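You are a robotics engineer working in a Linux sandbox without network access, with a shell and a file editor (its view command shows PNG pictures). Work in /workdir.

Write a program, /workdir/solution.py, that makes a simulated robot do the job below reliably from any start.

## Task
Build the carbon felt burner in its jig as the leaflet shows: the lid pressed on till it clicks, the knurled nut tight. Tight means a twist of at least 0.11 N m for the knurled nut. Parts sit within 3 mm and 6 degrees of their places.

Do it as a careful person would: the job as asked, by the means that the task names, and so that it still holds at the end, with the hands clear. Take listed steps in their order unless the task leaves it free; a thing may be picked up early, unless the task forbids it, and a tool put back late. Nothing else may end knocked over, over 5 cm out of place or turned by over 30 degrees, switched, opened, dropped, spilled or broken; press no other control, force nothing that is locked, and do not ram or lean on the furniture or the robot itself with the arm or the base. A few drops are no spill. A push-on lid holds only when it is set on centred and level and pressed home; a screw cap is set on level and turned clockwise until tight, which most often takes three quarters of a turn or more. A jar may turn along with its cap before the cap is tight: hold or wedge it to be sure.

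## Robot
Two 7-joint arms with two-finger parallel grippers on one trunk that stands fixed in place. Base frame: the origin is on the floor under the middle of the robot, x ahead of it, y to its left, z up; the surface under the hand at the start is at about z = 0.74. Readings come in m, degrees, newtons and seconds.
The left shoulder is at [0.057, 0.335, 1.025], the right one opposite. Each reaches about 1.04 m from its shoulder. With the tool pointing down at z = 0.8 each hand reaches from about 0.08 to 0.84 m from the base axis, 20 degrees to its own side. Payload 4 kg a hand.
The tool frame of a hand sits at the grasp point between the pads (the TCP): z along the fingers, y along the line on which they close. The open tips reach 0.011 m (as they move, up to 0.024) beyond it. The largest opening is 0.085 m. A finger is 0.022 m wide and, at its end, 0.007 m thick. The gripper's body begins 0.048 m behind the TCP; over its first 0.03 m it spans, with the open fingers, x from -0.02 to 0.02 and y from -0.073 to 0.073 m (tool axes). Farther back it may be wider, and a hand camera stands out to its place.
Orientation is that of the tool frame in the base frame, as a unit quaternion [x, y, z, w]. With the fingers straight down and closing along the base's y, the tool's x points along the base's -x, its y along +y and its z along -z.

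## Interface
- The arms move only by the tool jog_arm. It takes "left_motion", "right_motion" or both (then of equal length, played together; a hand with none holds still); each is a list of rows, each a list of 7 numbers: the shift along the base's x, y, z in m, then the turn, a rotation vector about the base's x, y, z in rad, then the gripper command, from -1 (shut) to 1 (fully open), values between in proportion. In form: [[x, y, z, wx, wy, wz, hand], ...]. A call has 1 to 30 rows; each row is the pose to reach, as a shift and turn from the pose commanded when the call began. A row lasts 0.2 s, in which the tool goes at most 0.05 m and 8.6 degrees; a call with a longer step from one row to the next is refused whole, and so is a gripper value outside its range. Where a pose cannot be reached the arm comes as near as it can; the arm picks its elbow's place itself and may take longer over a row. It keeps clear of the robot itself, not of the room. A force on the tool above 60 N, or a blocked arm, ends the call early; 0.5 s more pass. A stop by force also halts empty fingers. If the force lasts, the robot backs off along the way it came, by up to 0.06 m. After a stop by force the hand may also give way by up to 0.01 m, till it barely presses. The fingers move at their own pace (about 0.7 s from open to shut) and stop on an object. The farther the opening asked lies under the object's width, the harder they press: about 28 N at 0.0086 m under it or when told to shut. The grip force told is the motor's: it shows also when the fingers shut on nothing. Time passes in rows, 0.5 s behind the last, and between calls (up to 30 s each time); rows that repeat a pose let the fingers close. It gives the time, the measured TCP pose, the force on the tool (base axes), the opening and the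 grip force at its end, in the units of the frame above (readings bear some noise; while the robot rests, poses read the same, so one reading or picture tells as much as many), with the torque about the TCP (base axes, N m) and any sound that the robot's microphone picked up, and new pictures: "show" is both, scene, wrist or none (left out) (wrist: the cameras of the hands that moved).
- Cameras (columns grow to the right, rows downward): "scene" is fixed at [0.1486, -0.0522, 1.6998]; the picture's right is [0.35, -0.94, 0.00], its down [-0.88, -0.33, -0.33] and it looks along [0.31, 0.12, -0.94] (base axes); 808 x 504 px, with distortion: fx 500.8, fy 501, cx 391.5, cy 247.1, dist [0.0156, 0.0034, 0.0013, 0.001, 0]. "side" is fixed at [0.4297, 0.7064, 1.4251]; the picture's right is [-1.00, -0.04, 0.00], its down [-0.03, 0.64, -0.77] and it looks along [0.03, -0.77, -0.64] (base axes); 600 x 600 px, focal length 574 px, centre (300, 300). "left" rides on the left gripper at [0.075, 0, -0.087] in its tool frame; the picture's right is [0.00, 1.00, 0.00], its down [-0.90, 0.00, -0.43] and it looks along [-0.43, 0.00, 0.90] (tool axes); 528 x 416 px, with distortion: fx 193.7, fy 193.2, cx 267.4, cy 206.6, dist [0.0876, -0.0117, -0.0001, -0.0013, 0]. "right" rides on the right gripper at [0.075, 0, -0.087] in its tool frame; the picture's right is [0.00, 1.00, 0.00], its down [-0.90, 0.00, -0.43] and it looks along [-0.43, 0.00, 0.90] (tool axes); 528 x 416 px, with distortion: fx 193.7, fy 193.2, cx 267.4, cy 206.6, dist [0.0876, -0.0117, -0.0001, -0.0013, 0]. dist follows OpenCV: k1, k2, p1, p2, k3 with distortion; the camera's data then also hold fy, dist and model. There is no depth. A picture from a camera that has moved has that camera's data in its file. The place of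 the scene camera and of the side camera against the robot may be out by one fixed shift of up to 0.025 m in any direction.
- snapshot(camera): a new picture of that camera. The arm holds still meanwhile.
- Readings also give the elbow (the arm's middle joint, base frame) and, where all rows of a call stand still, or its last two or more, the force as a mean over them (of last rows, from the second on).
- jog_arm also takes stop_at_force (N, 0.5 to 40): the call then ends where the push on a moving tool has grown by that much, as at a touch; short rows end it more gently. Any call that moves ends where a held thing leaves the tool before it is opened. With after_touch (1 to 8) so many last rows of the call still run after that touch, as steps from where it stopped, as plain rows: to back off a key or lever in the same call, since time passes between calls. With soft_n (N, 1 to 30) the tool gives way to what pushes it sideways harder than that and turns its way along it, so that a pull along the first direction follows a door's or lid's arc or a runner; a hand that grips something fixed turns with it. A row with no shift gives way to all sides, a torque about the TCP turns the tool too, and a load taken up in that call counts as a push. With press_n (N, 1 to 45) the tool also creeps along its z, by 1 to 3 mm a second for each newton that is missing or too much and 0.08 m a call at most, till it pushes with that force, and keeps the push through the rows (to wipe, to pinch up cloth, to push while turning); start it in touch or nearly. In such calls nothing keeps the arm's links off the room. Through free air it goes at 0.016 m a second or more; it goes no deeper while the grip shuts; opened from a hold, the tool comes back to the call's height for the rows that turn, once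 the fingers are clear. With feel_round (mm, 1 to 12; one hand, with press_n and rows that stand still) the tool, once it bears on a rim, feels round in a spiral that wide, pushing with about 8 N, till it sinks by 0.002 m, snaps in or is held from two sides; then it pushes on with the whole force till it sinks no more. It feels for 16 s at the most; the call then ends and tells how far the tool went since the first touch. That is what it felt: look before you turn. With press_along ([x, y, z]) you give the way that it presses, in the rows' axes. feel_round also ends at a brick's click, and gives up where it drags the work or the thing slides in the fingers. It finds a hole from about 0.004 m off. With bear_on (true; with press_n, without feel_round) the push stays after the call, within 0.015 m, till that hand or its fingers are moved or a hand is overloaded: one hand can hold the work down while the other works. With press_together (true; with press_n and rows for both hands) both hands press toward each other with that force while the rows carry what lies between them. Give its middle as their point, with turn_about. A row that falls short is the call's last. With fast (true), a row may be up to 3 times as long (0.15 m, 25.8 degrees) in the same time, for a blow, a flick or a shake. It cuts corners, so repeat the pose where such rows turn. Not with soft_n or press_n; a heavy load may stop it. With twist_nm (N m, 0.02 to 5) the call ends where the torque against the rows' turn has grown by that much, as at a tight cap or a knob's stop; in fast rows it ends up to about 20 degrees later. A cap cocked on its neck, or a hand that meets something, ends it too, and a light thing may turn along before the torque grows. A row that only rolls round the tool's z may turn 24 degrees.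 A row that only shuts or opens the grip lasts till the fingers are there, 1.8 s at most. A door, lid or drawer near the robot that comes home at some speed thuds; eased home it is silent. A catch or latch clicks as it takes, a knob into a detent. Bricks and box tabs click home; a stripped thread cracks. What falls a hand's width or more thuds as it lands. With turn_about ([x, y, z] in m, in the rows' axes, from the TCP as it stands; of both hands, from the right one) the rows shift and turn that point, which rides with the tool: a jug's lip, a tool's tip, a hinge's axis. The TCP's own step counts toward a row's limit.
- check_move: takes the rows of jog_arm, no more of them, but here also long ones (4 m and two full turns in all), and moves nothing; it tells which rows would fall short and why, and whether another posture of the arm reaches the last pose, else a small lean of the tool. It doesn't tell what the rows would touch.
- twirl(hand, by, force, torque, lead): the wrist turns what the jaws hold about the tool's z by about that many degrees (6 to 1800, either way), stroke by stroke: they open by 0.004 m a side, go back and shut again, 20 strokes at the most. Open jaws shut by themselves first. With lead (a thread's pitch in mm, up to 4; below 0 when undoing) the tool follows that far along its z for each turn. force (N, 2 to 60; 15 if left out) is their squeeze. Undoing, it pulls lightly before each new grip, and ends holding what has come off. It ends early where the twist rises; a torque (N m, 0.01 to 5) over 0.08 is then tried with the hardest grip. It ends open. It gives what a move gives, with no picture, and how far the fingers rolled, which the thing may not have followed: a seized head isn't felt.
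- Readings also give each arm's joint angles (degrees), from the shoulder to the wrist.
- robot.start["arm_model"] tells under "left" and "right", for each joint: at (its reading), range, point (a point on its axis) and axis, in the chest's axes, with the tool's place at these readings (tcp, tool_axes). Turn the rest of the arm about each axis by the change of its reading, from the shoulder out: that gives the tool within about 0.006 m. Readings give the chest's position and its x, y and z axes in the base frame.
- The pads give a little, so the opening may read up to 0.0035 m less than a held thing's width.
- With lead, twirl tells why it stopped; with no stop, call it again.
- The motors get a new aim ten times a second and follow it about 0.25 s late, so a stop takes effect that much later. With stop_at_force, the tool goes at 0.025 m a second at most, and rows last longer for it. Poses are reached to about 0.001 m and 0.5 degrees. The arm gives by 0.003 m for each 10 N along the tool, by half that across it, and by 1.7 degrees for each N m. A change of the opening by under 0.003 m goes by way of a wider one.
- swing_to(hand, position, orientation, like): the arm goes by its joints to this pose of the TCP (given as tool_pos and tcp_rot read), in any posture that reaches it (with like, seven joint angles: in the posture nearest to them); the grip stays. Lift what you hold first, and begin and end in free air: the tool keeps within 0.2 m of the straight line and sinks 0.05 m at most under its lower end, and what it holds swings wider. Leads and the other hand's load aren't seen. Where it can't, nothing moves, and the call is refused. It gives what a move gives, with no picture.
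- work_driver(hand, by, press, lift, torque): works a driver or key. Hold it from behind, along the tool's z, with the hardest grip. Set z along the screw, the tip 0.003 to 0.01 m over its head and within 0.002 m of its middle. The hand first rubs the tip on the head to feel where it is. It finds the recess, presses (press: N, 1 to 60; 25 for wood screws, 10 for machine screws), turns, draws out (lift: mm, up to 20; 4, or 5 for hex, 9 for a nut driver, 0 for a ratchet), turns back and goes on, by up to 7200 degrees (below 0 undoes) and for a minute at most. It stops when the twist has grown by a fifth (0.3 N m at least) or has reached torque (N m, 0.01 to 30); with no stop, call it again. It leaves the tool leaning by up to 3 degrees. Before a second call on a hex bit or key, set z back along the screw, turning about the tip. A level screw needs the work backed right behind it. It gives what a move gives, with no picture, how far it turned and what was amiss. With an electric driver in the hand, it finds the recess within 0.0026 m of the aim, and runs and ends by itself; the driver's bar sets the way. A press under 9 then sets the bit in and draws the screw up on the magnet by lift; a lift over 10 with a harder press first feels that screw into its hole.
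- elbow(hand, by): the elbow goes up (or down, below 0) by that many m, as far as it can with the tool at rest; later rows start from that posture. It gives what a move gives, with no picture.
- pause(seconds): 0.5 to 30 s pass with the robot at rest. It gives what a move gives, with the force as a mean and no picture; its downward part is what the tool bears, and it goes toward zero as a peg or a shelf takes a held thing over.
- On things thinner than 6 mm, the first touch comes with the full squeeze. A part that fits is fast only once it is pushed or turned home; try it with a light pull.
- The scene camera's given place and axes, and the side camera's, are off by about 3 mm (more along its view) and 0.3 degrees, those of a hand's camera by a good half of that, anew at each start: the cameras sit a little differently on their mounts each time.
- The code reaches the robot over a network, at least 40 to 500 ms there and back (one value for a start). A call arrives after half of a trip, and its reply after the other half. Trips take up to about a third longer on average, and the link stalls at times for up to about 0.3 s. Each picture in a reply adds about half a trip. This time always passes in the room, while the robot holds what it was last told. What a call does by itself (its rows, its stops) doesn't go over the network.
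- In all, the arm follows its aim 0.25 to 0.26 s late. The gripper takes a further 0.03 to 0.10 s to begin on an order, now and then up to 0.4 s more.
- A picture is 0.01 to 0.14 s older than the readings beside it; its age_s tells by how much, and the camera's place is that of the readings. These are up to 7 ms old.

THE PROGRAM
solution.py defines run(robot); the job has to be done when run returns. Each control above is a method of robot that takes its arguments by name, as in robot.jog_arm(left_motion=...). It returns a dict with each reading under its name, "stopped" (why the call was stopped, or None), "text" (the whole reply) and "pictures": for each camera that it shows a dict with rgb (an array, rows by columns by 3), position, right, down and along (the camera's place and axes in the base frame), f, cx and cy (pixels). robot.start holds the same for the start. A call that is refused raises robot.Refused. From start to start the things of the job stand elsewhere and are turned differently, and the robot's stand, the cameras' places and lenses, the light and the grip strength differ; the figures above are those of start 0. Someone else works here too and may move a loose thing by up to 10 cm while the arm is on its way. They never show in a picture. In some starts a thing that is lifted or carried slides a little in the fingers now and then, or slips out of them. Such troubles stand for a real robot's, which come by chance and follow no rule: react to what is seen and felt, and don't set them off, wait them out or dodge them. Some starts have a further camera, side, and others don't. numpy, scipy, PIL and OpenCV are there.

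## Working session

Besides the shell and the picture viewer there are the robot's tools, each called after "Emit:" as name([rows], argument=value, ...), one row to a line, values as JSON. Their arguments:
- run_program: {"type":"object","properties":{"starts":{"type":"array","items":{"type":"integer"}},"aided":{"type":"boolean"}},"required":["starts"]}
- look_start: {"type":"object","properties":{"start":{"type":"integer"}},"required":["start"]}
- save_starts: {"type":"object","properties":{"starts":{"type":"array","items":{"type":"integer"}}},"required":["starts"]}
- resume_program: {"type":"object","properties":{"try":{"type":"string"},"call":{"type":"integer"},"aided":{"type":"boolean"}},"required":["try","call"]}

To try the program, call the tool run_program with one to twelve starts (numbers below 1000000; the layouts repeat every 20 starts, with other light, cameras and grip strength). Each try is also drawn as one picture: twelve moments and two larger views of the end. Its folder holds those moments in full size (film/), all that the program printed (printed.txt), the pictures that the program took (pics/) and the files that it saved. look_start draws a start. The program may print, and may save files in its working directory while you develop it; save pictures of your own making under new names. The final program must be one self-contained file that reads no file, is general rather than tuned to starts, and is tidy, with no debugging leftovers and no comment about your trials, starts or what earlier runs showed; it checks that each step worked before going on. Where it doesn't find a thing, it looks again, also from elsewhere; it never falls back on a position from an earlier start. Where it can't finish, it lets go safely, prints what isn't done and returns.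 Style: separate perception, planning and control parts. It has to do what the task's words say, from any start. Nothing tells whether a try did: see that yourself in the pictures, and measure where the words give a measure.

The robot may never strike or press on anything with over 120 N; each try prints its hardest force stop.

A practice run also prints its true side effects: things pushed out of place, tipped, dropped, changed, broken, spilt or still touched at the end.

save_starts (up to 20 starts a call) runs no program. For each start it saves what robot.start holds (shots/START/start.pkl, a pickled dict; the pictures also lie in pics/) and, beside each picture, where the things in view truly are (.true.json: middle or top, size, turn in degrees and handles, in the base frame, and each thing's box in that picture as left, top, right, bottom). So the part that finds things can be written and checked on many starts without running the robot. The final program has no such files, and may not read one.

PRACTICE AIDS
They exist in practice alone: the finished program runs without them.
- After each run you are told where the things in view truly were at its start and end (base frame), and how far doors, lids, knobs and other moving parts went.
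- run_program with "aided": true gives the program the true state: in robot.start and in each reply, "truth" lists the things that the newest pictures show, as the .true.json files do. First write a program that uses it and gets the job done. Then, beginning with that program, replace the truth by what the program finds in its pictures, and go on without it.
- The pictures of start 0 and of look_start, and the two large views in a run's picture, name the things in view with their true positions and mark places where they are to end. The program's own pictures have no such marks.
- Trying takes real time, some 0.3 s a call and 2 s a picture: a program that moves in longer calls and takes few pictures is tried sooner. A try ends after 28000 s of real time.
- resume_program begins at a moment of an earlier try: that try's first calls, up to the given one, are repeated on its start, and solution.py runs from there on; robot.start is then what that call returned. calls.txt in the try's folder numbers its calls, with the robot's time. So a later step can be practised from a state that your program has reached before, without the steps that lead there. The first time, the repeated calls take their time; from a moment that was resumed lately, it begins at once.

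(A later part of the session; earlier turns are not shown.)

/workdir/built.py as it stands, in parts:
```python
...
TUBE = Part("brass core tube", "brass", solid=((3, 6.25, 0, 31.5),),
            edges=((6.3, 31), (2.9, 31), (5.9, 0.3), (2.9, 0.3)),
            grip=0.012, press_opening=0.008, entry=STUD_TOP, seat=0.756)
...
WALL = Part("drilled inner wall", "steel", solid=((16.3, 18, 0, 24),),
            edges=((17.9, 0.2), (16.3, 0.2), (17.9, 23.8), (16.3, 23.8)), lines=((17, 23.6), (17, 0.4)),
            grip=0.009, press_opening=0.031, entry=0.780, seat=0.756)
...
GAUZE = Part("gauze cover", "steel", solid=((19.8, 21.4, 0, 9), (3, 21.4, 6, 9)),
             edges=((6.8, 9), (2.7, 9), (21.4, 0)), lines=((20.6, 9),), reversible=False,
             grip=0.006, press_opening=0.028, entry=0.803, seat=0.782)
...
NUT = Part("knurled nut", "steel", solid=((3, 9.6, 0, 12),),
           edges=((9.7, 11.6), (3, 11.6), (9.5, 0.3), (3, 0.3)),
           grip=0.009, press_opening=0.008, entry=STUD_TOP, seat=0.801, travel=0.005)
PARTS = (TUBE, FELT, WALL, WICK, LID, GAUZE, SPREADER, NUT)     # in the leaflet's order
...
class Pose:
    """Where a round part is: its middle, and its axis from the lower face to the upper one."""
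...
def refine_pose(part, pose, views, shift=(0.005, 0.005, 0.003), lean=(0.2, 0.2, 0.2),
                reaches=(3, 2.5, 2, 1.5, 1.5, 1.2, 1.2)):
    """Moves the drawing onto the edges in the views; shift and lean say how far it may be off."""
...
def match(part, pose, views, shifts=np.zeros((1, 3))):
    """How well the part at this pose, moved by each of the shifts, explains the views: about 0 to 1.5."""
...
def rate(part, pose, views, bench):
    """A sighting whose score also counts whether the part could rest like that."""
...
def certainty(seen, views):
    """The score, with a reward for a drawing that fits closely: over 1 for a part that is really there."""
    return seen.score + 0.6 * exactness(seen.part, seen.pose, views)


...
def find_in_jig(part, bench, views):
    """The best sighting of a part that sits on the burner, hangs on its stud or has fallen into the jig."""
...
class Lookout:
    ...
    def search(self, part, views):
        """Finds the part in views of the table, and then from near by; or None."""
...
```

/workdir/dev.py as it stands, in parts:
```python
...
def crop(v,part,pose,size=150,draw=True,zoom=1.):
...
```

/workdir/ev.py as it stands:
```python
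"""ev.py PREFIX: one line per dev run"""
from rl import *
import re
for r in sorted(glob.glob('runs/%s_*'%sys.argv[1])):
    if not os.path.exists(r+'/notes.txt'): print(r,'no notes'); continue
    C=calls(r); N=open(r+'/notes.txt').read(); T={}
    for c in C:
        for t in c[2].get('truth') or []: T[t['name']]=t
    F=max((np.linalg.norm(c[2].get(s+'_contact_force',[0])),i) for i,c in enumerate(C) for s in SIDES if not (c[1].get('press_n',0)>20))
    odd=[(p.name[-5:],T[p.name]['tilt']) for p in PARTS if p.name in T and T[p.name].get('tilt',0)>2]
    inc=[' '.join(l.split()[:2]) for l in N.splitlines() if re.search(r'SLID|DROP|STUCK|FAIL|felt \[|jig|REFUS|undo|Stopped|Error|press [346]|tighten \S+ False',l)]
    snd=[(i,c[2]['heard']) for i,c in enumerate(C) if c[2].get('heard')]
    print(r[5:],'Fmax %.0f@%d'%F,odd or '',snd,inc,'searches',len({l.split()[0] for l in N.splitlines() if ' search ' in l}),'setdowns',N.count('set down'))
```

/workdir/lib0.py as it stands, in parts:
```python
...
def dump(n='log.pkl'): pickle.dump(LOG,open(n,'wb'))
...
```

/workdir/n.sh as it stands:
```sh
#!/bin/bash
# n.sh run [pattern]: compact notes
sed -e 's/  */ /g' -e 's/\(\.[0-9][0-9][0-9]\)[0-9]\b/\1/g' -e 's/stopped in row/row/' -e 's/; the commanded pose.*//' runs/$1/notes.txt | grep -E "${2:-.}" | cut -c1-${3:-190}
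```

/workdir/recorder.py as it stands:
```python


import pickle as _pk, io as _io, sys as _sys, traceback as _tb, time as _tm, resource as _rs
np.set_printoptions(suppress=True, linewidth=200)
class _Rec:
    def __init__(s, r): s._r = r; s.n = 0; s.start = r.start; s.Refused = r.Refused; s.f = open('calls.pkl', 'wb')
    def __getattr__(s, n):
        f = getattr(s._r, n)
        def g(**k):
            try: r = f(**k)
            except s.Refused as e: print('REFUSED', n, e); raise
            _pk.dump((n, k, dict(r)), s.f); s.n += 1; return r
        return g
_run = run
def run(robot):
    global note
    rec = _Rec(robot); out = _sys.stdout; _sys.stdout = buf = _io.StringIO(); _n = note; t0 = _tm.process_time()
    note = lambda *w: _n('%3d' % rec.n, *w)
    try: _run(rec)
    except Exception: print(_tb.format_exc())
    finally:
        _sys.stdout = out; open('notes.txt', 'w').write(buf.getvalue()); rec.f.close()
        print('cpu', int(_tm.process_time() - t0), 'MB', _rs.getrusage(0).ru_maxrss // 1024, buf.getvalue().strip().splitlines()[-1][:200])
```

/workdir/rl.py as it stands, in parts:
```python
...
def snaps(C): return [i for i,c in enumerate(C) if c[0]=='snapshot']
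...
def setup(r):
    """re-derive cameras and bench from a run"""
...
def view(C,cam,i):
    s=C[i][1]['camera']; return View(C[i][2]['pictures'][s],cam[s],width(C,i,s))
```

```bash
cd /workdir && python3 ev.py 039 | cut -c1-330; for s in 261 262 263 269 274; do ./n.sh 039_start$s 'INJECT|TIPPED' 150 | sed -E 's/^ ?[0-9]+ INJECT //; s/\[[^]]*\] \[/[/' | tr '\n' ';'; echo; done
```

```text
039_start260 Fmax 16@150 [('cover', 142), ('eader', 30), ('d nut', 46)] [(350, 'snap')] ['117 DROPPED', '147 felt', '149 felt', '151 felt', '375 DROPPED', '403 jig', '423 jig', '503 jig', 'Stopped: the'] searches 4 setdowns 2
039_start261 Fmax 11@429  [(335, 'snap'), (461, 'thud')] ['76 DROPPED', '258 DROPPED', '398 DROPPED', '428 felt', '430 felt', '432 felt', '464 DROPPED', '560 DROPPED'] searches 5 setdowns 3
039_start262 Fmax 8@325  [(373, 'snap')] ['77 DROPPED', '220 DROPPED', '326 felt', '399 DROPPED', '458 DROPPED', '492 PICK'] searches 4 setdowns 4
039_start263 Fmax 5@604 [(' coil', 180)] [(299, 'snap')] ['77 DROPPED', '144 DROPPED', '325 DROPPED', '385 DROPPED', '446 DROPPED', '511 STUCK'] searches 5 setdowns 4
039_start265 Fmax 2@114 [(' wall', 25)] [] ['78 DROPPED', '103 jig', '171 jig', 'Stopped: the'] searches 3 setdowns 0
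039_start268 Fmax 2@237  [] ['78 DROPPED', '103 jig', '123 jig', '143 jig', '163 jig', '189 jig', '257 jig', 'Stopped: the'] searches 4 setdowns 0
039_start269 Fmax 4@587 [(' tube', 180)] [(467, 'snap')] ['118 DROPPED', '183 DROPPED', '249 DROPPED', '431 DROPPED', '524 DROPPED'] searches 5 setdowns 3
039_start272 Fmax 2@254 [(' wall', 24), ('d nut', 180)] [] ['78 DROPPED', '103 jig', '123 jig', '143 jig', '163 jig', '189 jig', '257 jig', 'Stopped: the'] searches 4 setdowns 0
039_start273 Fmax 2@279 [(' tube', 102), (' wall', 28)] [] ['78 DROPPED', '102 DROPPED', '127 jig', '147 jig', '167 jig', '187 jig', '218 jig', '286 jig', 'Stopped: the'] searches 5 setdowns 0
039_start274 Fmax 11@486  [(389, 'snap')] ['117 DROPPED', '155 jig', '246 DROPPED', '353 DROPPED', '486 felt', '514 DROPPED'] searches 5 setdowns 2
brass core tube [([0.437, -0.061, 0.768], 0)];white wick ring [([0.515, 0.05, 0.763], 0)];gauze cover [([0.517, 0.017, 0.756], 0)];brass flame spreader [([0.572, -0.114, 0.757], 0)];knurled nut [([0.512, -0.128, 0.758], 0)];
brass core tube [([0.614, 0.124, 0.756], 0)];drilled inner wall [([0.452, -0.112, 0.764], 0)];gauze cover [([0.622, 0.042, 0.744], 0)];brass flame spreader [([0.384, 0.033, 0.757], 180)];
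brass core tube [([0.279, 0.218, 0.768], 0)];carbon felt coil [([0.486, 0.078, 0.764], 180)];gauze cover [([0.389, 0.133, 0.756], 0)];brass flame spreader [([0.446, -0.141, 0.757], 0)];knurled nut [([0.399, 0.143, 0.762], 90)];
brass core tube [([0.428, -0.184, 0.768], 180)];carbon felt coil [([0.417, -0.087, 0.776], 20)];brown burner lid [([0.446, 0.066, 0.762], 0)];brass flame spreader [([0.521, -0.032, 0.757], 0)];
carbon felt coil [([0.476, 0.1, 0.768], 0)];drilled inner wall [([0.549, 0.09, 0.764], 0)];brown burner lid [([0.49, -0.015, 0.762], 0)];
```

```bash
cd /workdir && cat > b13.py <<'EOF'
import glob,re,numpy as np
n=0;out=[]
for r in sorted(glob.glob('runs/01[68]_*')+glob.glob('runs/02[24]_*')+glob.glob('runs/037_*')+glob.glob('runs/039_*')):
    try: L=open(r+'/notes.txt').read().splitlines()
    except: continue
    n+=1; tin=None; prev=''
    for l in L:
        m=re.search(r' tin \[([^\]]*)\]',l)
        if m: tin=np.array(m.group(1).split(),float)
        m=re.search(r'close ([a-z ]+)',l)
        if m: name=m.group(1).split()[-1]
        m=re.search(r'DROPPED \[([^\]]*)\]',l)
        if m and 'INJECT' not in prev:
            p=np.array(m.group(1).split(),float); out.append('%s %s d=%.0f z=%.3f'%(r[5:].replace('_start','/'),name,1e3*np.linalg.norm((p-tin)[:2]),p[2]))
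        prev=l
print(n,'runs',len(out),'natural drops'); print('; '.join(out))
EOF
python3 b13.py
cat > b14.py <<'EOF'
from rl import *
ims=[]
for r,n,part in (('260',403,GAUZE),('273',127,TUBE)):
    C,cam,bench=setup('runs/039_start'+r); bench.built=list(PARTS[:PARTS.index(part)])
    views=[view(C,cam,i) for i in [i for i in snaps(C) if i<n][-5:]]
    s=find_in_jig(part,bench,views); o=rate(part,refine_pose(part,Pose(s.pose.centre,-s.pose.axis),views),views,bench)
    print(r,s.pose.centre*1e3,s.pose.axis,certainty(s,views),'flipped',o.pose.centre*1e3,o.pose.axis,certainty(o,views))
    pickle.dump((bench,s.pose),open('case_%s.pkl'%r,'wb'))
    ims.append(np.hstack([crop(v,part,s.pose,size=200,draw=False,zoom=1.7) for v in views]))
C,cam,bench=setup('runs/039_start265'); views=[view(C,cam,i) for i in [i for i in snaps(C) if i<103][-8:-3]]
ims.append(np.hstack([crop(v,TUBE,Pose(np.array([0.391,0.062,0.785])),size=200,draw=False,zoom=1.7) for v in views]))
cv2.imwrite('v/cases.png',np.vstack(ims)[...,::-1])
EOF
timeout 550 python3 b14.py
```

```text
46 runs 11 natural drops
016/69 cover d=302 z=0.837; 037/220 nut d=174 z=0.792; 037/227 coil d=201 z=0.798; 037/236 cover d=122 z=0.865; 037/236 spreader d=6 z=0.865; 037/236 nut d=214 z=0.869; 037/236 nut d=108 z=0.803; 037/236 nut d=108 z=0.866; 039/269 tube d=167 z=0.799; 039/273 tube d=43 z=0.867; 039/274 nut d=158 z=0.800
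260 [449.94 -31.18 772.36] [-0.29 -0.32  0.9 ] 1.1503950071841946 flipped [450.51 -30.4  772.59] [ 0.33  0.34 -0.88] 0.9220905383674545
273 [396.13 -19.75 763.64] [-0.45  0.86  0.23] 1.3205531604204723 flipped [396.14 -19.73 763.5 ] [-0.45  0.86  0.23] 1.320778450095189
```

View /workdir/v/cases.png

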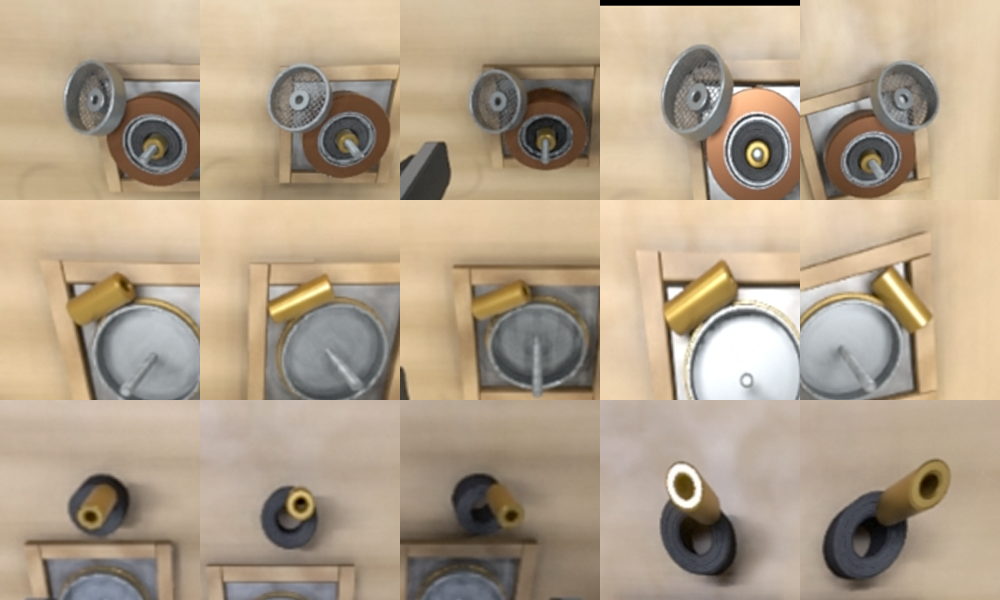

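```bash
cd /workdir && cat > b15.py <<'EOF'
from rl import *
import re
for r in sys.argv[1:]:
    C,cam,bench=setup(r); S=snaps(C); out=[]
    for l in open(r+'/notes.txt'):
        m=re.match(r'\s*(\d+)\s+BUILT ([a-z ]+?) \[',l)
        if not m: continue
        k=[p.name for p in PARTS].index(m.group(2))
        if k not in (1,3): continue
        bench.built=list(PARTS[:k+1]); views=[view(C,cam,i) for i in [i for i in S if i<int(m.group(1))][-2:]]
        for part in ((WALL,) if k==1 else (GAUZE,NUT)):
            s=find_in_jig(part,bench,views); out.append('%s %.2f d%.0f t%d'%(part.name[-5:],certainty(s,views),1e3*np.linalg.norm((s.pose.centre-bench.tin)[:2]),s.pose.tilt))
    print(r[-3:],out,flush=True)
EOF
(timeout 560 python3 b15.py runs/037_start22[0146] > b15a.log 2>&1 &); timeout 560 python3 b15.py runs/037_start23[1579] > b15b.log 2>&1; sleep 5; cat b15a.log b15b.log; grep -h ' jig ' runs/0[12]*/notes.txt | sed 's/  */ /g' | cut -c1-110 | tail -12
```

```text
220 [' wall 1.06 d29 t84', 'cover 1.09 d1 t180', 'd nut 1.31 d38 t84']
221 [' wall 1.11 d29 t84', 'cover 1.10 d1 t180', 'd nut 1.27 d36 t84']
224 [' wall 0.75 d28 t89', 'cover 1.12 d5 t180', 'd nut 1.23 d37 t84']
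226 [' wall 1.20 d28 t84', 'cover 1.11 d3 t180', 'd nut 1.27 d37 t84']
231 [' wall 0.95 d28 t88', 'cover 1.09 d0 t180', 'd nut 1.34 d36 t84']
235 [' wall 0.97 d28 t88', 'cover 1.11 d0 t180', 'd nut 1.37 d36 t84']
237 [' wall 0.92 d28 t89', 'cover 1.08 d0 t180', 'd nut 1.30 d36 t84']
239 [' wall 1.28 d43 t59', 'cover 1.12 d4 t180', 'd nut 1.37 d36 t83']
542 jig white wick ring [0.4244 0.0529 0.7809] [0. 0. 1.] 0.8
598 jig white wick ring [0.4212 0.0583 0.7901] [-0.236 0.4335 0.8697] 0.79
655 jig white wick ring [0.4252 0.0581 0.7852] [-0.0225 0.5088 0.8606] 0.84
764 jig brown burner lid [0.4239 0.0414 0.7778] [ 0.0388 -0.4526 0.8909] 1.07
237 jig drilled inner wall [0.4251 0.0571 0.7899] [0.0216 0.3023 0.953 ] 0.58
328 jig drilled inner wall [0.426 0.0532 0.7881] [0.0625 0.0325 0.9975] 0.51
103 jig brass core tube [0.4 0.0485 0.7729] [ 0.0286 -0.9996 0. ] 0.98
355 jig white wick ring [0.449 0.0672 0.7848] [0.5745 0.3703 0.7299] 0.94
566 jig gauze cover [0.4219 0.0587 0.7976] [-0.1556 0.5691 0.8074] 0.93
679 jig brass flame spreader [0.4254 0.05 0.7941] [0. 0. 1.] 1.3
103 jig brass core tube [0.5129 0.0516 0.7709] [-0. 0. 1.] 1.35
295 jig drilled inner wall [0.5248 0.0501 0.7672] [0. 0. 1.] 0.96
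```

```bash
cd /workdir; wc -l src/*.py; cat ed.py; cat mk.py
```

```text
  101 src/a_head.py
   74 src/b_geometry.py
  139 src/c_view.py
  181 src/e_fit.py
  140 src/f_bench.py
   44 src/f_calib.py
  264 src/g_parts.py
  254 src/h_plan.py
  183 src/i_hand.py
  159 src/j_job.py
  316 src/k_job.py
 1855 total
def edit(p,*pairs):
    p='/workdir/src/'+p; s=open(p).read()
    for a,b in pairs:
        if isinstance(a,tuple):
            i=s.index(a[0]); j=s.index(a[1],i) if a[1] else len(s); s=s[:i]+b+s[j:]
        else:
            assert s.count(a)==1,(p,a,s.count(a)); s=s.replace(a,b)
    open(p,'w').write(s)
"""mk.py [final]: builds solution.py (with a recorder unless final)"""
import glob,sys,re
src='\n\n'.join(open(f).read() for f in sorted(glob.glob('/workdir/src/*.py'))).rstrip()+'\n'
if len(sys.argv)>1 and sys.argv[1]=='final':
    src=''.join(l for l in src.splitlines(True) if not l.rstrip().endswith('#DBG')); src=re.sub(r'\n{4,}','\n\n\n',src)
else:
    src+=open('/workdir/recorder.py').read()
    if len(sys.argv)>1: src+=open(sys.argv[1]).read()
open('/workdir/solution.py','w').write(src)
```

```bash
cd /workdir; cat src/j_job.py
```

```text
# ======================================================================================
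# Control: looking
# ======================================================================================

GOOD_SCORE, CERTAIN = 0.75, 1.05
MOVED_AT_MOST = 0.12
CLOSE_VIEWS = (((0.02, 0.05), 0), ((0.02, -0.05), 0))
FURTHER_VIEWS = (((-0.035, 0.0), 0), ((0.075, 0.0), 0), ((0.05, 0.0), 75))
SURVEY = ((-0.10, 0.06, 0.92), (-0.10, 0.22, 0.92), (0.04, 0.22, 0.92), (0.04, 0.06, 0.92))
WIDE_SURVEY = ((-0.16, 0.13, 0.95), (-0.14, 0.36, 0.95), (0.0, 0.38, 0.95), (0.12, 0.32, 0.98),
               (0.0, 0.15, 0.95), (0.12, 0.02, 0.98))


def note(*words):  #DBG
    print(*[np.round(w, 4) if isinstance(w, (float, np.floating, np.ndarray)) else w for w in words])  #DBG


class Lookout:
    """Moves the hands' cameras about, and keeps the room's model up to date."""

    def __init__(self, hands):
        self.hands = hands
        self.room = None
        self.upper_ends = {}        # part -> its axis when it was last let go
        self.misses = []            # where the fingers did not get the part that is being built in

    @property
    def bench(self):
        return self.room.bench

    def take(self, side):
        """This hand, with the other one out of the way."""
        for other in self.hands.values():
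            if other.side != side:
                other.park()
        return self.hands[side]

    def get_ready(self):
        views = []
        for hand in self.hands.values():
            hand.park()
        for side in SIDES:
            hand = self.take(side)
            own = self.find_board(hand)
            own += self.calibrate(hand)
            own += self.survey_views(hand, SURVEY)
            learn_colours(hand.camera, own, self.bench)
            views += own
        refine_board(self.bench, views)
        self.bench.leaflet = find_leaflet(views)
        self.bench.tin = measure_tin(self.bench, self.burner_views(hand))
        self.room.loose = find_parts(PARTS, views, self.bench, 0.14)
        note("tin", self.bench.tin, "board", self.bench.board, self.bench.yaw, "leaflet", self.bench.leaflet)  #DBG
        for s in self.room.loose.values():  #DBG
            note("  survey", s.part.name, s.pose.centre, int(s.pose.tilt), round(s.score, 2))  #DBG

    def find_board(self, hand):
        views = []
        for x, y in ((0.42, 0.10), (0.50, 0.0), (0.42, 0.25)):
            views.append(hand.look_from([x, y * hand.sign, 1.05], tool_rotation()))
            bench = self.bench if self.room else find_bench(views)
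            if bench:
                self.room = self.room or Room(bench)
                return views
        raise Trouble("the board with the tin was not found")

    def calibrate(self, hand):
        """Turns the hand about its camera over the jig."""
        views = []
        for yaw, pitch in ((0, 25), (0, -18), (60, 0), (120, 20), (120, -18)):
            rotation = tool_rotation(yaw * hand.sign, pitch)
            hand.move(self.bench.tin + 0.945 * UP - rotation @ CAMERA_IN_TOOL, rotation, rest=2)
            views.append(hand.look())
        hand.camera.offset = np.median(hand.offsets, 0)
        hand.camera.mount = calibrate_mount(views, self.bench)
        note(hand.side, "offset", hand.camera.offset * 1e3, "mount", hand.camera.mount[:3] * 1e3)  #DBG
        return views

    def survey_views(self, hand, stations):
        return [hand.look_from(*viewpoint(self.bench.tin, (x, y * hand.sign), 0, z, self.room)) for x, y, z in stations]

    def near_views(self, hand, place, stations, height):
        return [hand.look_from(*viewpoint(place, (x, y * hand.sign), yaw * hand.sign, height, self.room))
                for (x, y), yaw in stations]

    def burner_views(self, hand):
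        return self.near_views(hand, self.bench.tin, CLOSE_VIEWS[::-1], 0.84)

    def close_look(self, part, place):
        """A sighting of the part from near by, or None if it is not at the place."""
        if self.bench.in_jig(place):
            return self.search_jig(part)
        hand = self.take(hands_for(place)[0])
        views, best = [], None
        for stations in (CLOSE_VIEWS, FURTHER_VIEWS):
            views += self.near_views(hand, place, stations, 0.815)
            best = search_part(part, place, views, self.bench, 0.012)
            note("  close", part.name, *((best.pose.centre, best.pose.axis, round(best.score, 2)) if best else ()))  #DBG
            if best is None or best.score < 0.5 or (best.score > 1.0 and best.pose.tilt < 0.1):
                break
            place = best.pose.centre
        if best is None or best.score < GOOD_SCORE or certainty(best, views) < CERTAIN:
            return None
        rivals = [search_part(other, best.pose.centre, views, self.bench, 0.006) for other in PARTS
                  if best.score < 1.1 and other is not part and other not in self.bench.built
                  and other.material == part.material]
        return None if any(rival and rival.score > best.score + 0.1 for rival in rivals) else best

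    def search(self, part, views):
        """Finds the part in views of the table, and then from near by; or None."""
        found = find_parts([other for other in PARTS if other not in self.bench.built], views, self.bench, 0.3, 5)
        for other, seen in found.items():
            note("  search", other.name, seen.pose.centre, int(seen.pose.tilt), round(seen.score, 2))  #DBG
            known = self.room.loose.get(other)
            plausible = known is None or np.linalg.norm(seen.pose.centre - known.pose.centre) < MOVED_AT_MOST
            if other is not part and plausible and seen.score > (1.05 if known else GOOD_SCORE):
                self.room.loose[other] = seen
        return self.close_look(part, found[part].pose.centre) if part in found else None

    def search_round(self, part, place):
        hand = self.take(hands_for(place)[0])
        stations = (((-0.01, 0.06), 0), ((0.06, 0.0), 0), ((-0.01, -0.06), 0))
        return self.search(part, self.near_views(hand, place, stations, 0.92))

    def search_table(self, part, stations):
        return self.search(part, [view for side in SIDES for view in self.survey_views(self.take(side), stations)])

    def search_jig(self, part):
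        hand = self.take(hands_for(self.bench.tin)[0])
        views = self.near_views(hand, self.bench.tin, CLOSE_VIEWS + FURTHER_VIEWS, 0.86)
        seen = find_in_jig(part, self.bench, views)
        note("  jig", part.name, seen.pose.centre, seen.pose.axis, round(seen.score, 2), round(certainty(seen, views), 2))  #DBG
        return seen if certainty(seen, views) > CERTAIN + 0.1 else None

    def looks_for(self, part, last_place):
        """Looks ever more widely; yields a sighting or None for each look."""
        if part in self.room.loose:
            last_place = self.room.loose[part].pose.centre
            yield self.close_look(part, last_place)
        if last_place is not None:
            yield self.search_round(part, last_place)
            if np.linalg.norm((last_place - self.bench.tin)[:2]) < 0.1:
                yield self.search_jig(part)
        yield self.search_table(part, SURVEY)
        yield self.search_table(part, WIDE_SURVEY)
        yield self.search_jig(part)

    def locate(self, part, last_place=None):
        """The part's pose, seen just now from near by."""
        for seen in self.looks_for(part, last_place):
            if seen and sum(np.linalg.norm(seen.pose.centre - miss) < 0.004 for miss in self.misses) < 3:
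                pose = settled(part, seen.pose, self.bench)
                pose = upper_end_first(part, pose, self.upper_ends.get(part), self.bench)
                self.room.loose[part] = Sighting(part, pose, seen.score)
                return pose
            self.room.loose.pop(part, None)
        raise Trouble(f"the {part.name} was not found anywhere that the fingers can get it")
```

```bash
cd /workdir; cat src/k_job.py
```

```text
# ======================================================================================
# Control: the job
# ======================================================================================

SLID = 0.0009           # a held part that shows this far from where it did has moved in the fingers
HOME_PLAY = 0.0022      # a part's top is to be this near to its height


class Job:
    def __init__(self, robot):
        self.hands = {side: Hand(robot, side) for side in SIDES}
        self.lookout = Lookout(self.hands)
        self.regrips = 0

    @property
    def room(self):
        return self.lookout.room

    @property
    def bench(self):
        return self.room.bench

    # ---------------------------------------------------------------- picking up and putting down

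    def choose(self, part, grasps, endings):
        """The best hand and grasp that reach the part and then one of the endings: the burner, or a free spot."""
        options = [(grasp.cost + wrist_strain(grasp.rotation, side) + 1.5 * rank, side, grasp) for grasp in grasps
                   for rank, side in enumerate(hands_for(grasp.position)) if wrist_strain(grasp.rotation, side) < 1.1]
        options.sort(key=lambda option: option[0])
        clear = ((side, grasp) for _, side, grasp in options if is_clear(grasp, part, self.room))
        for side, grasp in itertools.islice(clear, 120):
            hand = self.lookout.take(side)
            lifted = np.r_[grasp.position[:2], TRAVEL_HEIGHT]
            way = hand.route(grasp.approach, grasp.rotation)
            way += [(grasp.position, grasp.rotation), (lifted, grasp.rotation)]
            if not hand.can_reach(way):
                continue
            for position, rotation in itertools.islice(endings(part, grasp, self.room, side), 6):
                above = np.r_[position[:2], TRAVEL_HEIGHT]
                between = ((lifted + above) / 2, tool_rotation(60 * hand.sign))
                if hand.can_reach(way + [between, (above, rotation), (position, rotation)]):
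                    note("  grasp", side, "yaw", int(yaw_of(grasp.rotation)), "tilt", int(angle_between(grasp.rotation[:, 2], -UP)), "cost", round(grasp.cost, 2), "held", grasp.held.centre, grasp.held.axis, best_release(part, grasp.held)[:2] if endings is set_downs else "")  #DBG
                    return hand, grasp, (position, rotation)
        return None

    def pick(self, hand, pose, grasp):
        """Takes hold of the part; False if the fingers did not get it."""
        hand.opening = grasp.opening
        hand.travel(grasp.approach, grasp.rotation, rest=1)
        if hand.move(grasp.position, pace=0.004, rest=1, stop_at_force=4):
            if hand.take_hold(grasp.width):
                note("  closed", hand.width, hand.force, hand.reply[hand.side + "_grasp_force"])  #DBG
                grasp.held = Pose(pose.seen_from(hand.position, hand.rotation).centre * [1, 0, 1], grasp.held.axis)
                return True
            hand.grip(grasp.opening)
        self.lookout.misses.append(pose.centre)
        note("  PICK FAILED", hand.position, grasp.position, hand.force)  #DBG
        hand.move(grasp.approach, pace=0.01)
        return False

    def carry(self, hand, part, grasp):
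        """Takes the part above the burner; False if it does not sit in the fingers as it should."""
        before = measure_in_hand(part, grasp.held, hand.look())
        hand.move(hand.aim + 0.02 * UP, pace=0.006)
        hand.travel(self.bench.tin + TRAVEL_HEIGHT * UP, TOOL_DOWN, pace=0.025, rest=2)
        view = hand.look()
        after, loose = (measure_in_hand(part, before.pose, view, loose) for loose in (False, True))
        note("  in hand", grasp.held.centre * 1e3, before.pose.centre * 1e3, round(before.score, 2), after.pose.centre * 1e3, round(after.score, 2), "free", loose.pose.centre * 1e3, loose.pose.axis, round(loose.score, 2), hand.width)  #DBG
        if np.linalg.norm(after.pose.centre - before.pose.centre) > SLID or loose.score > after.score + 0.15:
            note("  SLID")  #DBG
            grasp.held = loose.pose
            return False
        grasp.held = Pose((before.pose.centre + after.pose.centre) / 2, grasp.held.axis)
        return True

    def set_down(self, hand, part, grasp, position, rotation):
        """Lowers the held part onto the board, and lets go."""
        hand.travel(position + 0.03 * UP, rotation, pace=0.025)
        if hand.move(position + 0.006 * UP, pace=0.003, stop_at_force=3):
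            hand.move(position - 0.0008 * UP, pace=0.001, stop_at_force=2.5)
        note("  set down at", (hand.position - position) * 1e3, hand.force, hand.width)  #DBG
        pose = grasp.held.carried_by(hand.position, hand.rotation)
        self.room.loose[part] = Sighting(part, pose, 0.0)
        self.lookout.upper_ends[part] = pose.axis
        hand.grip(grasp.opening)
        hand.move(hand.aim - 0.04 * hand.aim_rotation[:, 2], pace=0.008)

    def put_aside(self, hand, part, grasp):
        """Puts the held part on a free spot of the board, the way up that it is held."""
        hand.move(np.r_[hand.aim[:2], max(hand.aim[2], TRAVEL_HEIGHT)], pace=0.006)
        as_held = replace(grasp, held=Pose(grasp.held.centre, grasp.held.axis * -np.sign(grasp.held.axis[2])))
        for end in set_downs(part, as_held, self.room, hand.side):
            if hand.can_reach(hand.route(*end)):
                return self.set_down(hand, part, grasp, *end)
        raise Trouble(f"there is no room to put the {part.name} down")

    def stand_up(self, part, pose):
        """Moves a part that leans, lies or is hard to get at to a free spot, and turns it toward upright."""
        plan = (self.choose(part, grasps_for(part, pose, self.room, turning=True), set_downs)
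                or self.choose(part, pinches_for(part, pose, self.room), set_downs))
        if plan is None:
            self.lookout.misses.append(pose.centre)
            return
        hand, grasp, end = plan
        if self.pick(hand, pose, grasp):
            hand.move(hand.aim + 0.02 * UP, pace=0.006)
            self.set_down(hand, part, grasp, *end)

    # ---------------------------------------------------------------- putting a part on the burner

    def lower_on(self, hand, part, grasp):
        """Lowers the held part onto the burner, feeling round where it meets a rim.

        Gives how far above its loose seat it stays; infinity if it has gone beside the burner.
        """
        def tool_at(height):
            return self.bench.tin + (height + part.height / 2) * UP - TOOL_DOWN @ grasp.held.centre

        seat = tool_at(part.loose_seat)
        hand.move(tool_at(STUD_TOP + 0.012), TOOL_DOWN, pace=0.01, rest=1)
        hand.move(tool_at(part.entry + 0.002), pace=0.004, stop_at_force=4)
        for reach in (3, 3, 4, None):
            hand.move(seat - 0.006 * UP, pace=part.pace, stop_at_force=4)
            note("  down", (hand.position - seat) * 1e3, hand.force, hand.reply["stopped"] is not None)  #DBG
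            if hand.position[2] < seat[2] + 0.0012 or reach is None:
                break
            hand.press(8, feel_round=reach)
            note("  felt", (hand.position - seat) * 1e3, hand.force, hand.reply["stopped"])  #DBG
            if np.linalg.norm((hand.position - seat)[:2]) > 0.0055:
                return np.inf
            if hand.position[2] < seat[2] + 0.0012:
                hand.move(np.r_[seat[:2], hand.aim[2] + 0.0005], rest=1)
                note("  centred", (hand.position - seat) * 1e3, hand.force)  #DBG
                break
        return hand.position[2] - seat[2]

    def let_go(self, hand, part):
        hand.grip(2 * part.radius + 0.010)
        hand.move(np.r_[hand.aim[:2], 0.84 + 0.015 * (part.seat > 0.78)], pace=0.012)

    def let_go_of_lid(self, hand):
        """Lets go just above its catch, which the jolt of opening fingers would set off short of home."""
        if "snap" not in hand.sounds:
            hand.move(np.r_[hand.aim[:2], hand.position[2] + 0.003], pace=0.0015, rest=1)
        note("  release", hand.position, hand.force)  #DBG
        self.let_go(hand, LID)

    def press_top(self, hand, part, force, yaw=0):
        """Touches the part's top with both finger tips, and presses if need be; gives how much too high it stays."""
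        top = self.bench.tin + (part.seat + part.height + finger_reach(part.press_opening)) * UP
        clear = top + (max(part.entry - part.seat, STUD_TOP - part.seat - part.height) + 0.008) * UP
        hand.move(np.r_[hand.aim[:2], max(clear[2], hand.aim[2])], pace=0.012)
        hand.opening = part.press_opening
        hand.move(clear, tool_rotation(yaw * hand.sign), rest=4)
        if hand.move(top + 0.004 * UP, pace=0.003, stop_at_force=3):
            hand.move(top - 0.005 * UP, pace=0.001, stop_at_force=3)
        note("  touch", (hand.position - top) * 1e3, hand.force)  #DBG
        if hand.reply["stopped"] and (hand.position[2] > top[2] + HOME_PLAY or part is LID):
            hand.press(force if hand.position[2] < top[2] + 0.007 else 6, rows=8)
            note("  press", force, (hand.position - top) * 1e3, hand.force, hand.sounds)  #DBG
        rise = hand.position[2] - top[2]
        hand.move(np.r_[hand.aim[:2], clear[2]], pace=0.012)
        return rise

    def finish_plain(self, hand, part):
        self.let_go(hand, part)
        return abs(self.press_top(hand, part, 6)) < HOME_PLAY

    def finish_lid(self, hand, part):
        """Presses the lid till it clicks; False if it is not on."""
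        self.let_go_of_lid(hand)
        for force, yaw in ((22, 0), (32, 90), (42, 45)):
            rise = self.press_top(hand, part, force, yaw)
            if "snap" in hand.sounds:
                return True
            if rise < -0.003 or rise > 0.005:
                break
        return False

    # ---------------------------------------------------------------- the nut

    def straddle_nut(self, hand, depth, rotation=None):
        """Brings the open fingers round the nut, their tips so far below its top when it is home."""
        at = self.bench.tin + (NUT.seat + NUT.height - depth + finger_reach(2 * NUT.radius)) * UP
        hand.opening = 2 * NUT.radius + 0.012
        hand.move(np.r_[at[:2], hand.aim[2]], rotation, rest=3)
        hand.move(at, pace=0.004, rest=1, stop_at_force=4)

    def run_nut_down(self, hand):
        """Twirls the nut till the twist rises."""
        for _ in range(5):
            hand.twirl(by=1800, force=20, torque=NUT_TWIRL, lead=NUT_PITCH_MM)
            note("  twirl", hand.position, [l for l in hand.reply["text"].splitlines() if not l.startswith(("left", "right", "chest"))])  #DBG
            if "twist" in (hand.reply["stopped"] or ""):
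                break
            self.straddle_nut(hand, 0.007)

    def tighten_nut(self, hand):
        """Turns slowly with the hardest grip; True once the nut bears a twist well over the one asked for."""
        for twist in NUT_TWISTS:
            self.straddle_nut(hand, NUT.grip, tool_rotation(45 + 45 * hand.sign))
            hand.grip(0.0)
            hand.twist(45, twist + 0.02)
            tight = hand.wind_up(twist) and hand.width > NUT.radius
            note("  tighten", twist, tight, hand.width, hand.torque, yaw_of(hand.rotation), hand.reply[hand.side + "_grasp_force"])  #DBG
            hand.grip(2 * NUT.radius + 0.012)
            if tight:
                return True
        return False

    def undo_nut(self, hand):
        """Unscrews a nut that has seized on its way, and leaves it on the stud's end."""
        self.straddle_nut(hand, 0.005)
        for _ in range(4):
            hand.twirl(by=-1080, force=35, lead=-NUT_PITCH_MM)
            note("  undo", hand.position, hand.width, [l for l in hand.reply["text"].splitlines() if not l.startswith(("left", "right", "chest"))])  #DBG
            if hand.width < 2 * NUT.radius + 0.002:
                break

    def finish_nut(self, hand, part):
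        """Screws the nut down and tight; False if it has to be set on anew."""
        hand.press(4, rows=4)
        for attempt in range(3):
            self.run_nut_down(hand)
            self.let_go(hand, part)
            hand.park()
            hand.travel(self.bench.tin + TRAVEL_HEIGHT * UP, TOOL_DOWN)
            rise = self.press_top(hand, part, 6)
            if rise < -HOME_PLAY:
                return False
            if rise < HOME_PLAY and self.tighten_nut(hand):
                self.let_go(hand, part)
                return True
            if rise > HOME_PLAY and attempt:
                break
            self.straddle_nut(hand, 0.007)
        self.undo_nut(hand)
        self.let_go(hand, part)
        return False

    # ---------------------------------------------------------------- the whole

    def try_part(self, part, pose):
        """One go at a part that was just seen: it is stood up, put aside again, or built in, which gives True."""
        plan = pose.tilt < 0.1 and self.choose(part, grasps_for(part, pose, self.room, turning=False), over_burner)
        if not plan:
            self.stand_up(part, pose)
            return False
        hand, grasp, _ = plan
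        if not self.pick(hand, pose, grasp):
            return False
        if not self.carry(hand, part, grasp) and self.regrips < 3:
            self.regrips += 1
            self.put_aside(hand, part, grasp)
            return False
        hand.sounds.clear()
        rise = self.lower_on(hand, part, grasp)
        if part is NUT and rise < -0.0025:      # its thread catches one way up only, and its faces look alike
            grasp.held = Pose(grasp.held.centre, -grasp.held.axis)
            rise = np.inf
        if rise > max(0.0015, (part.entry - part.loose_seat) / 3):
            note("  STUCK", rise)  #DBG
            self.put_aside(hand, part, grasp)
            return False
        self.room.loose.pop(part, None)
        self.lookout.upper_ends.pop(part, None)
        return {LID: self.finish_lid, NUT: self.finish_nut}.get(part, self.finish_plain)(hand, part)

    def build_in(self, part):
        last_place, self.regrips = None, 0
        self.lookout.misses.clear()
        for _ in range(24):
            pose = self.lookout.locate(part, last_place)
            try:
                if self.try_part(part, pose):
                    self.bench.built.append(part)
                    return
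                last_place = self.bench.tin
            except Dropped as loss:
                note("  DROPPED", loss.args[0])  #DBG
                last_place = loss.args[0]
                self.room.loose.pop(part, None)
                self.lookout.upper_ends.pop(part, None)
        raise Trouble(f"the {part.name} would not go home")

    def build(self):
        self.lookout.get_ready()
        for part in PARTS:
            self.build_in(part)
            if part.seat < LID.seat:
                hand = next(hand for hand in self.hands.values() if not hand.parked)
                self.bench.tin = (self.bench.tin + measure_tin(self.bench, self.lookout.burner_views(hand))) / 2
            note("  BUILT", part.name, self.bench.tin, max(hand.reply["time"] for hand in self.hands.values()))  #DBG

    def withdraw(self):
        """Lets go of whatever is held, only once it stands on something, and takes both hands away."""
        for hand in self.hands.values():
            try:
                if hand.load:
                    hand.opening = hand.load - 0.009
                    hand.move(np.r_[hand.aim[:2], TABLE_TOP], pace=0.004, stop_at_force=3)
                    hand.grip(hand.width + SPARE_OPENING)
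                hand.park()
            except (Dropped, hand.robot.Refused):
                hand.park()


def run(robot):
    job = Job(robot)
    try:
        job.build()
    except (Trouble, robot.Refused) as trouble:
        built = job.bench.built if job.room else []
        print(f"Stopped: {trouble}. Not built in:", ", ".join(part.name for part in PARTS if part not in built))
    finally:
        job.withdraw()
```

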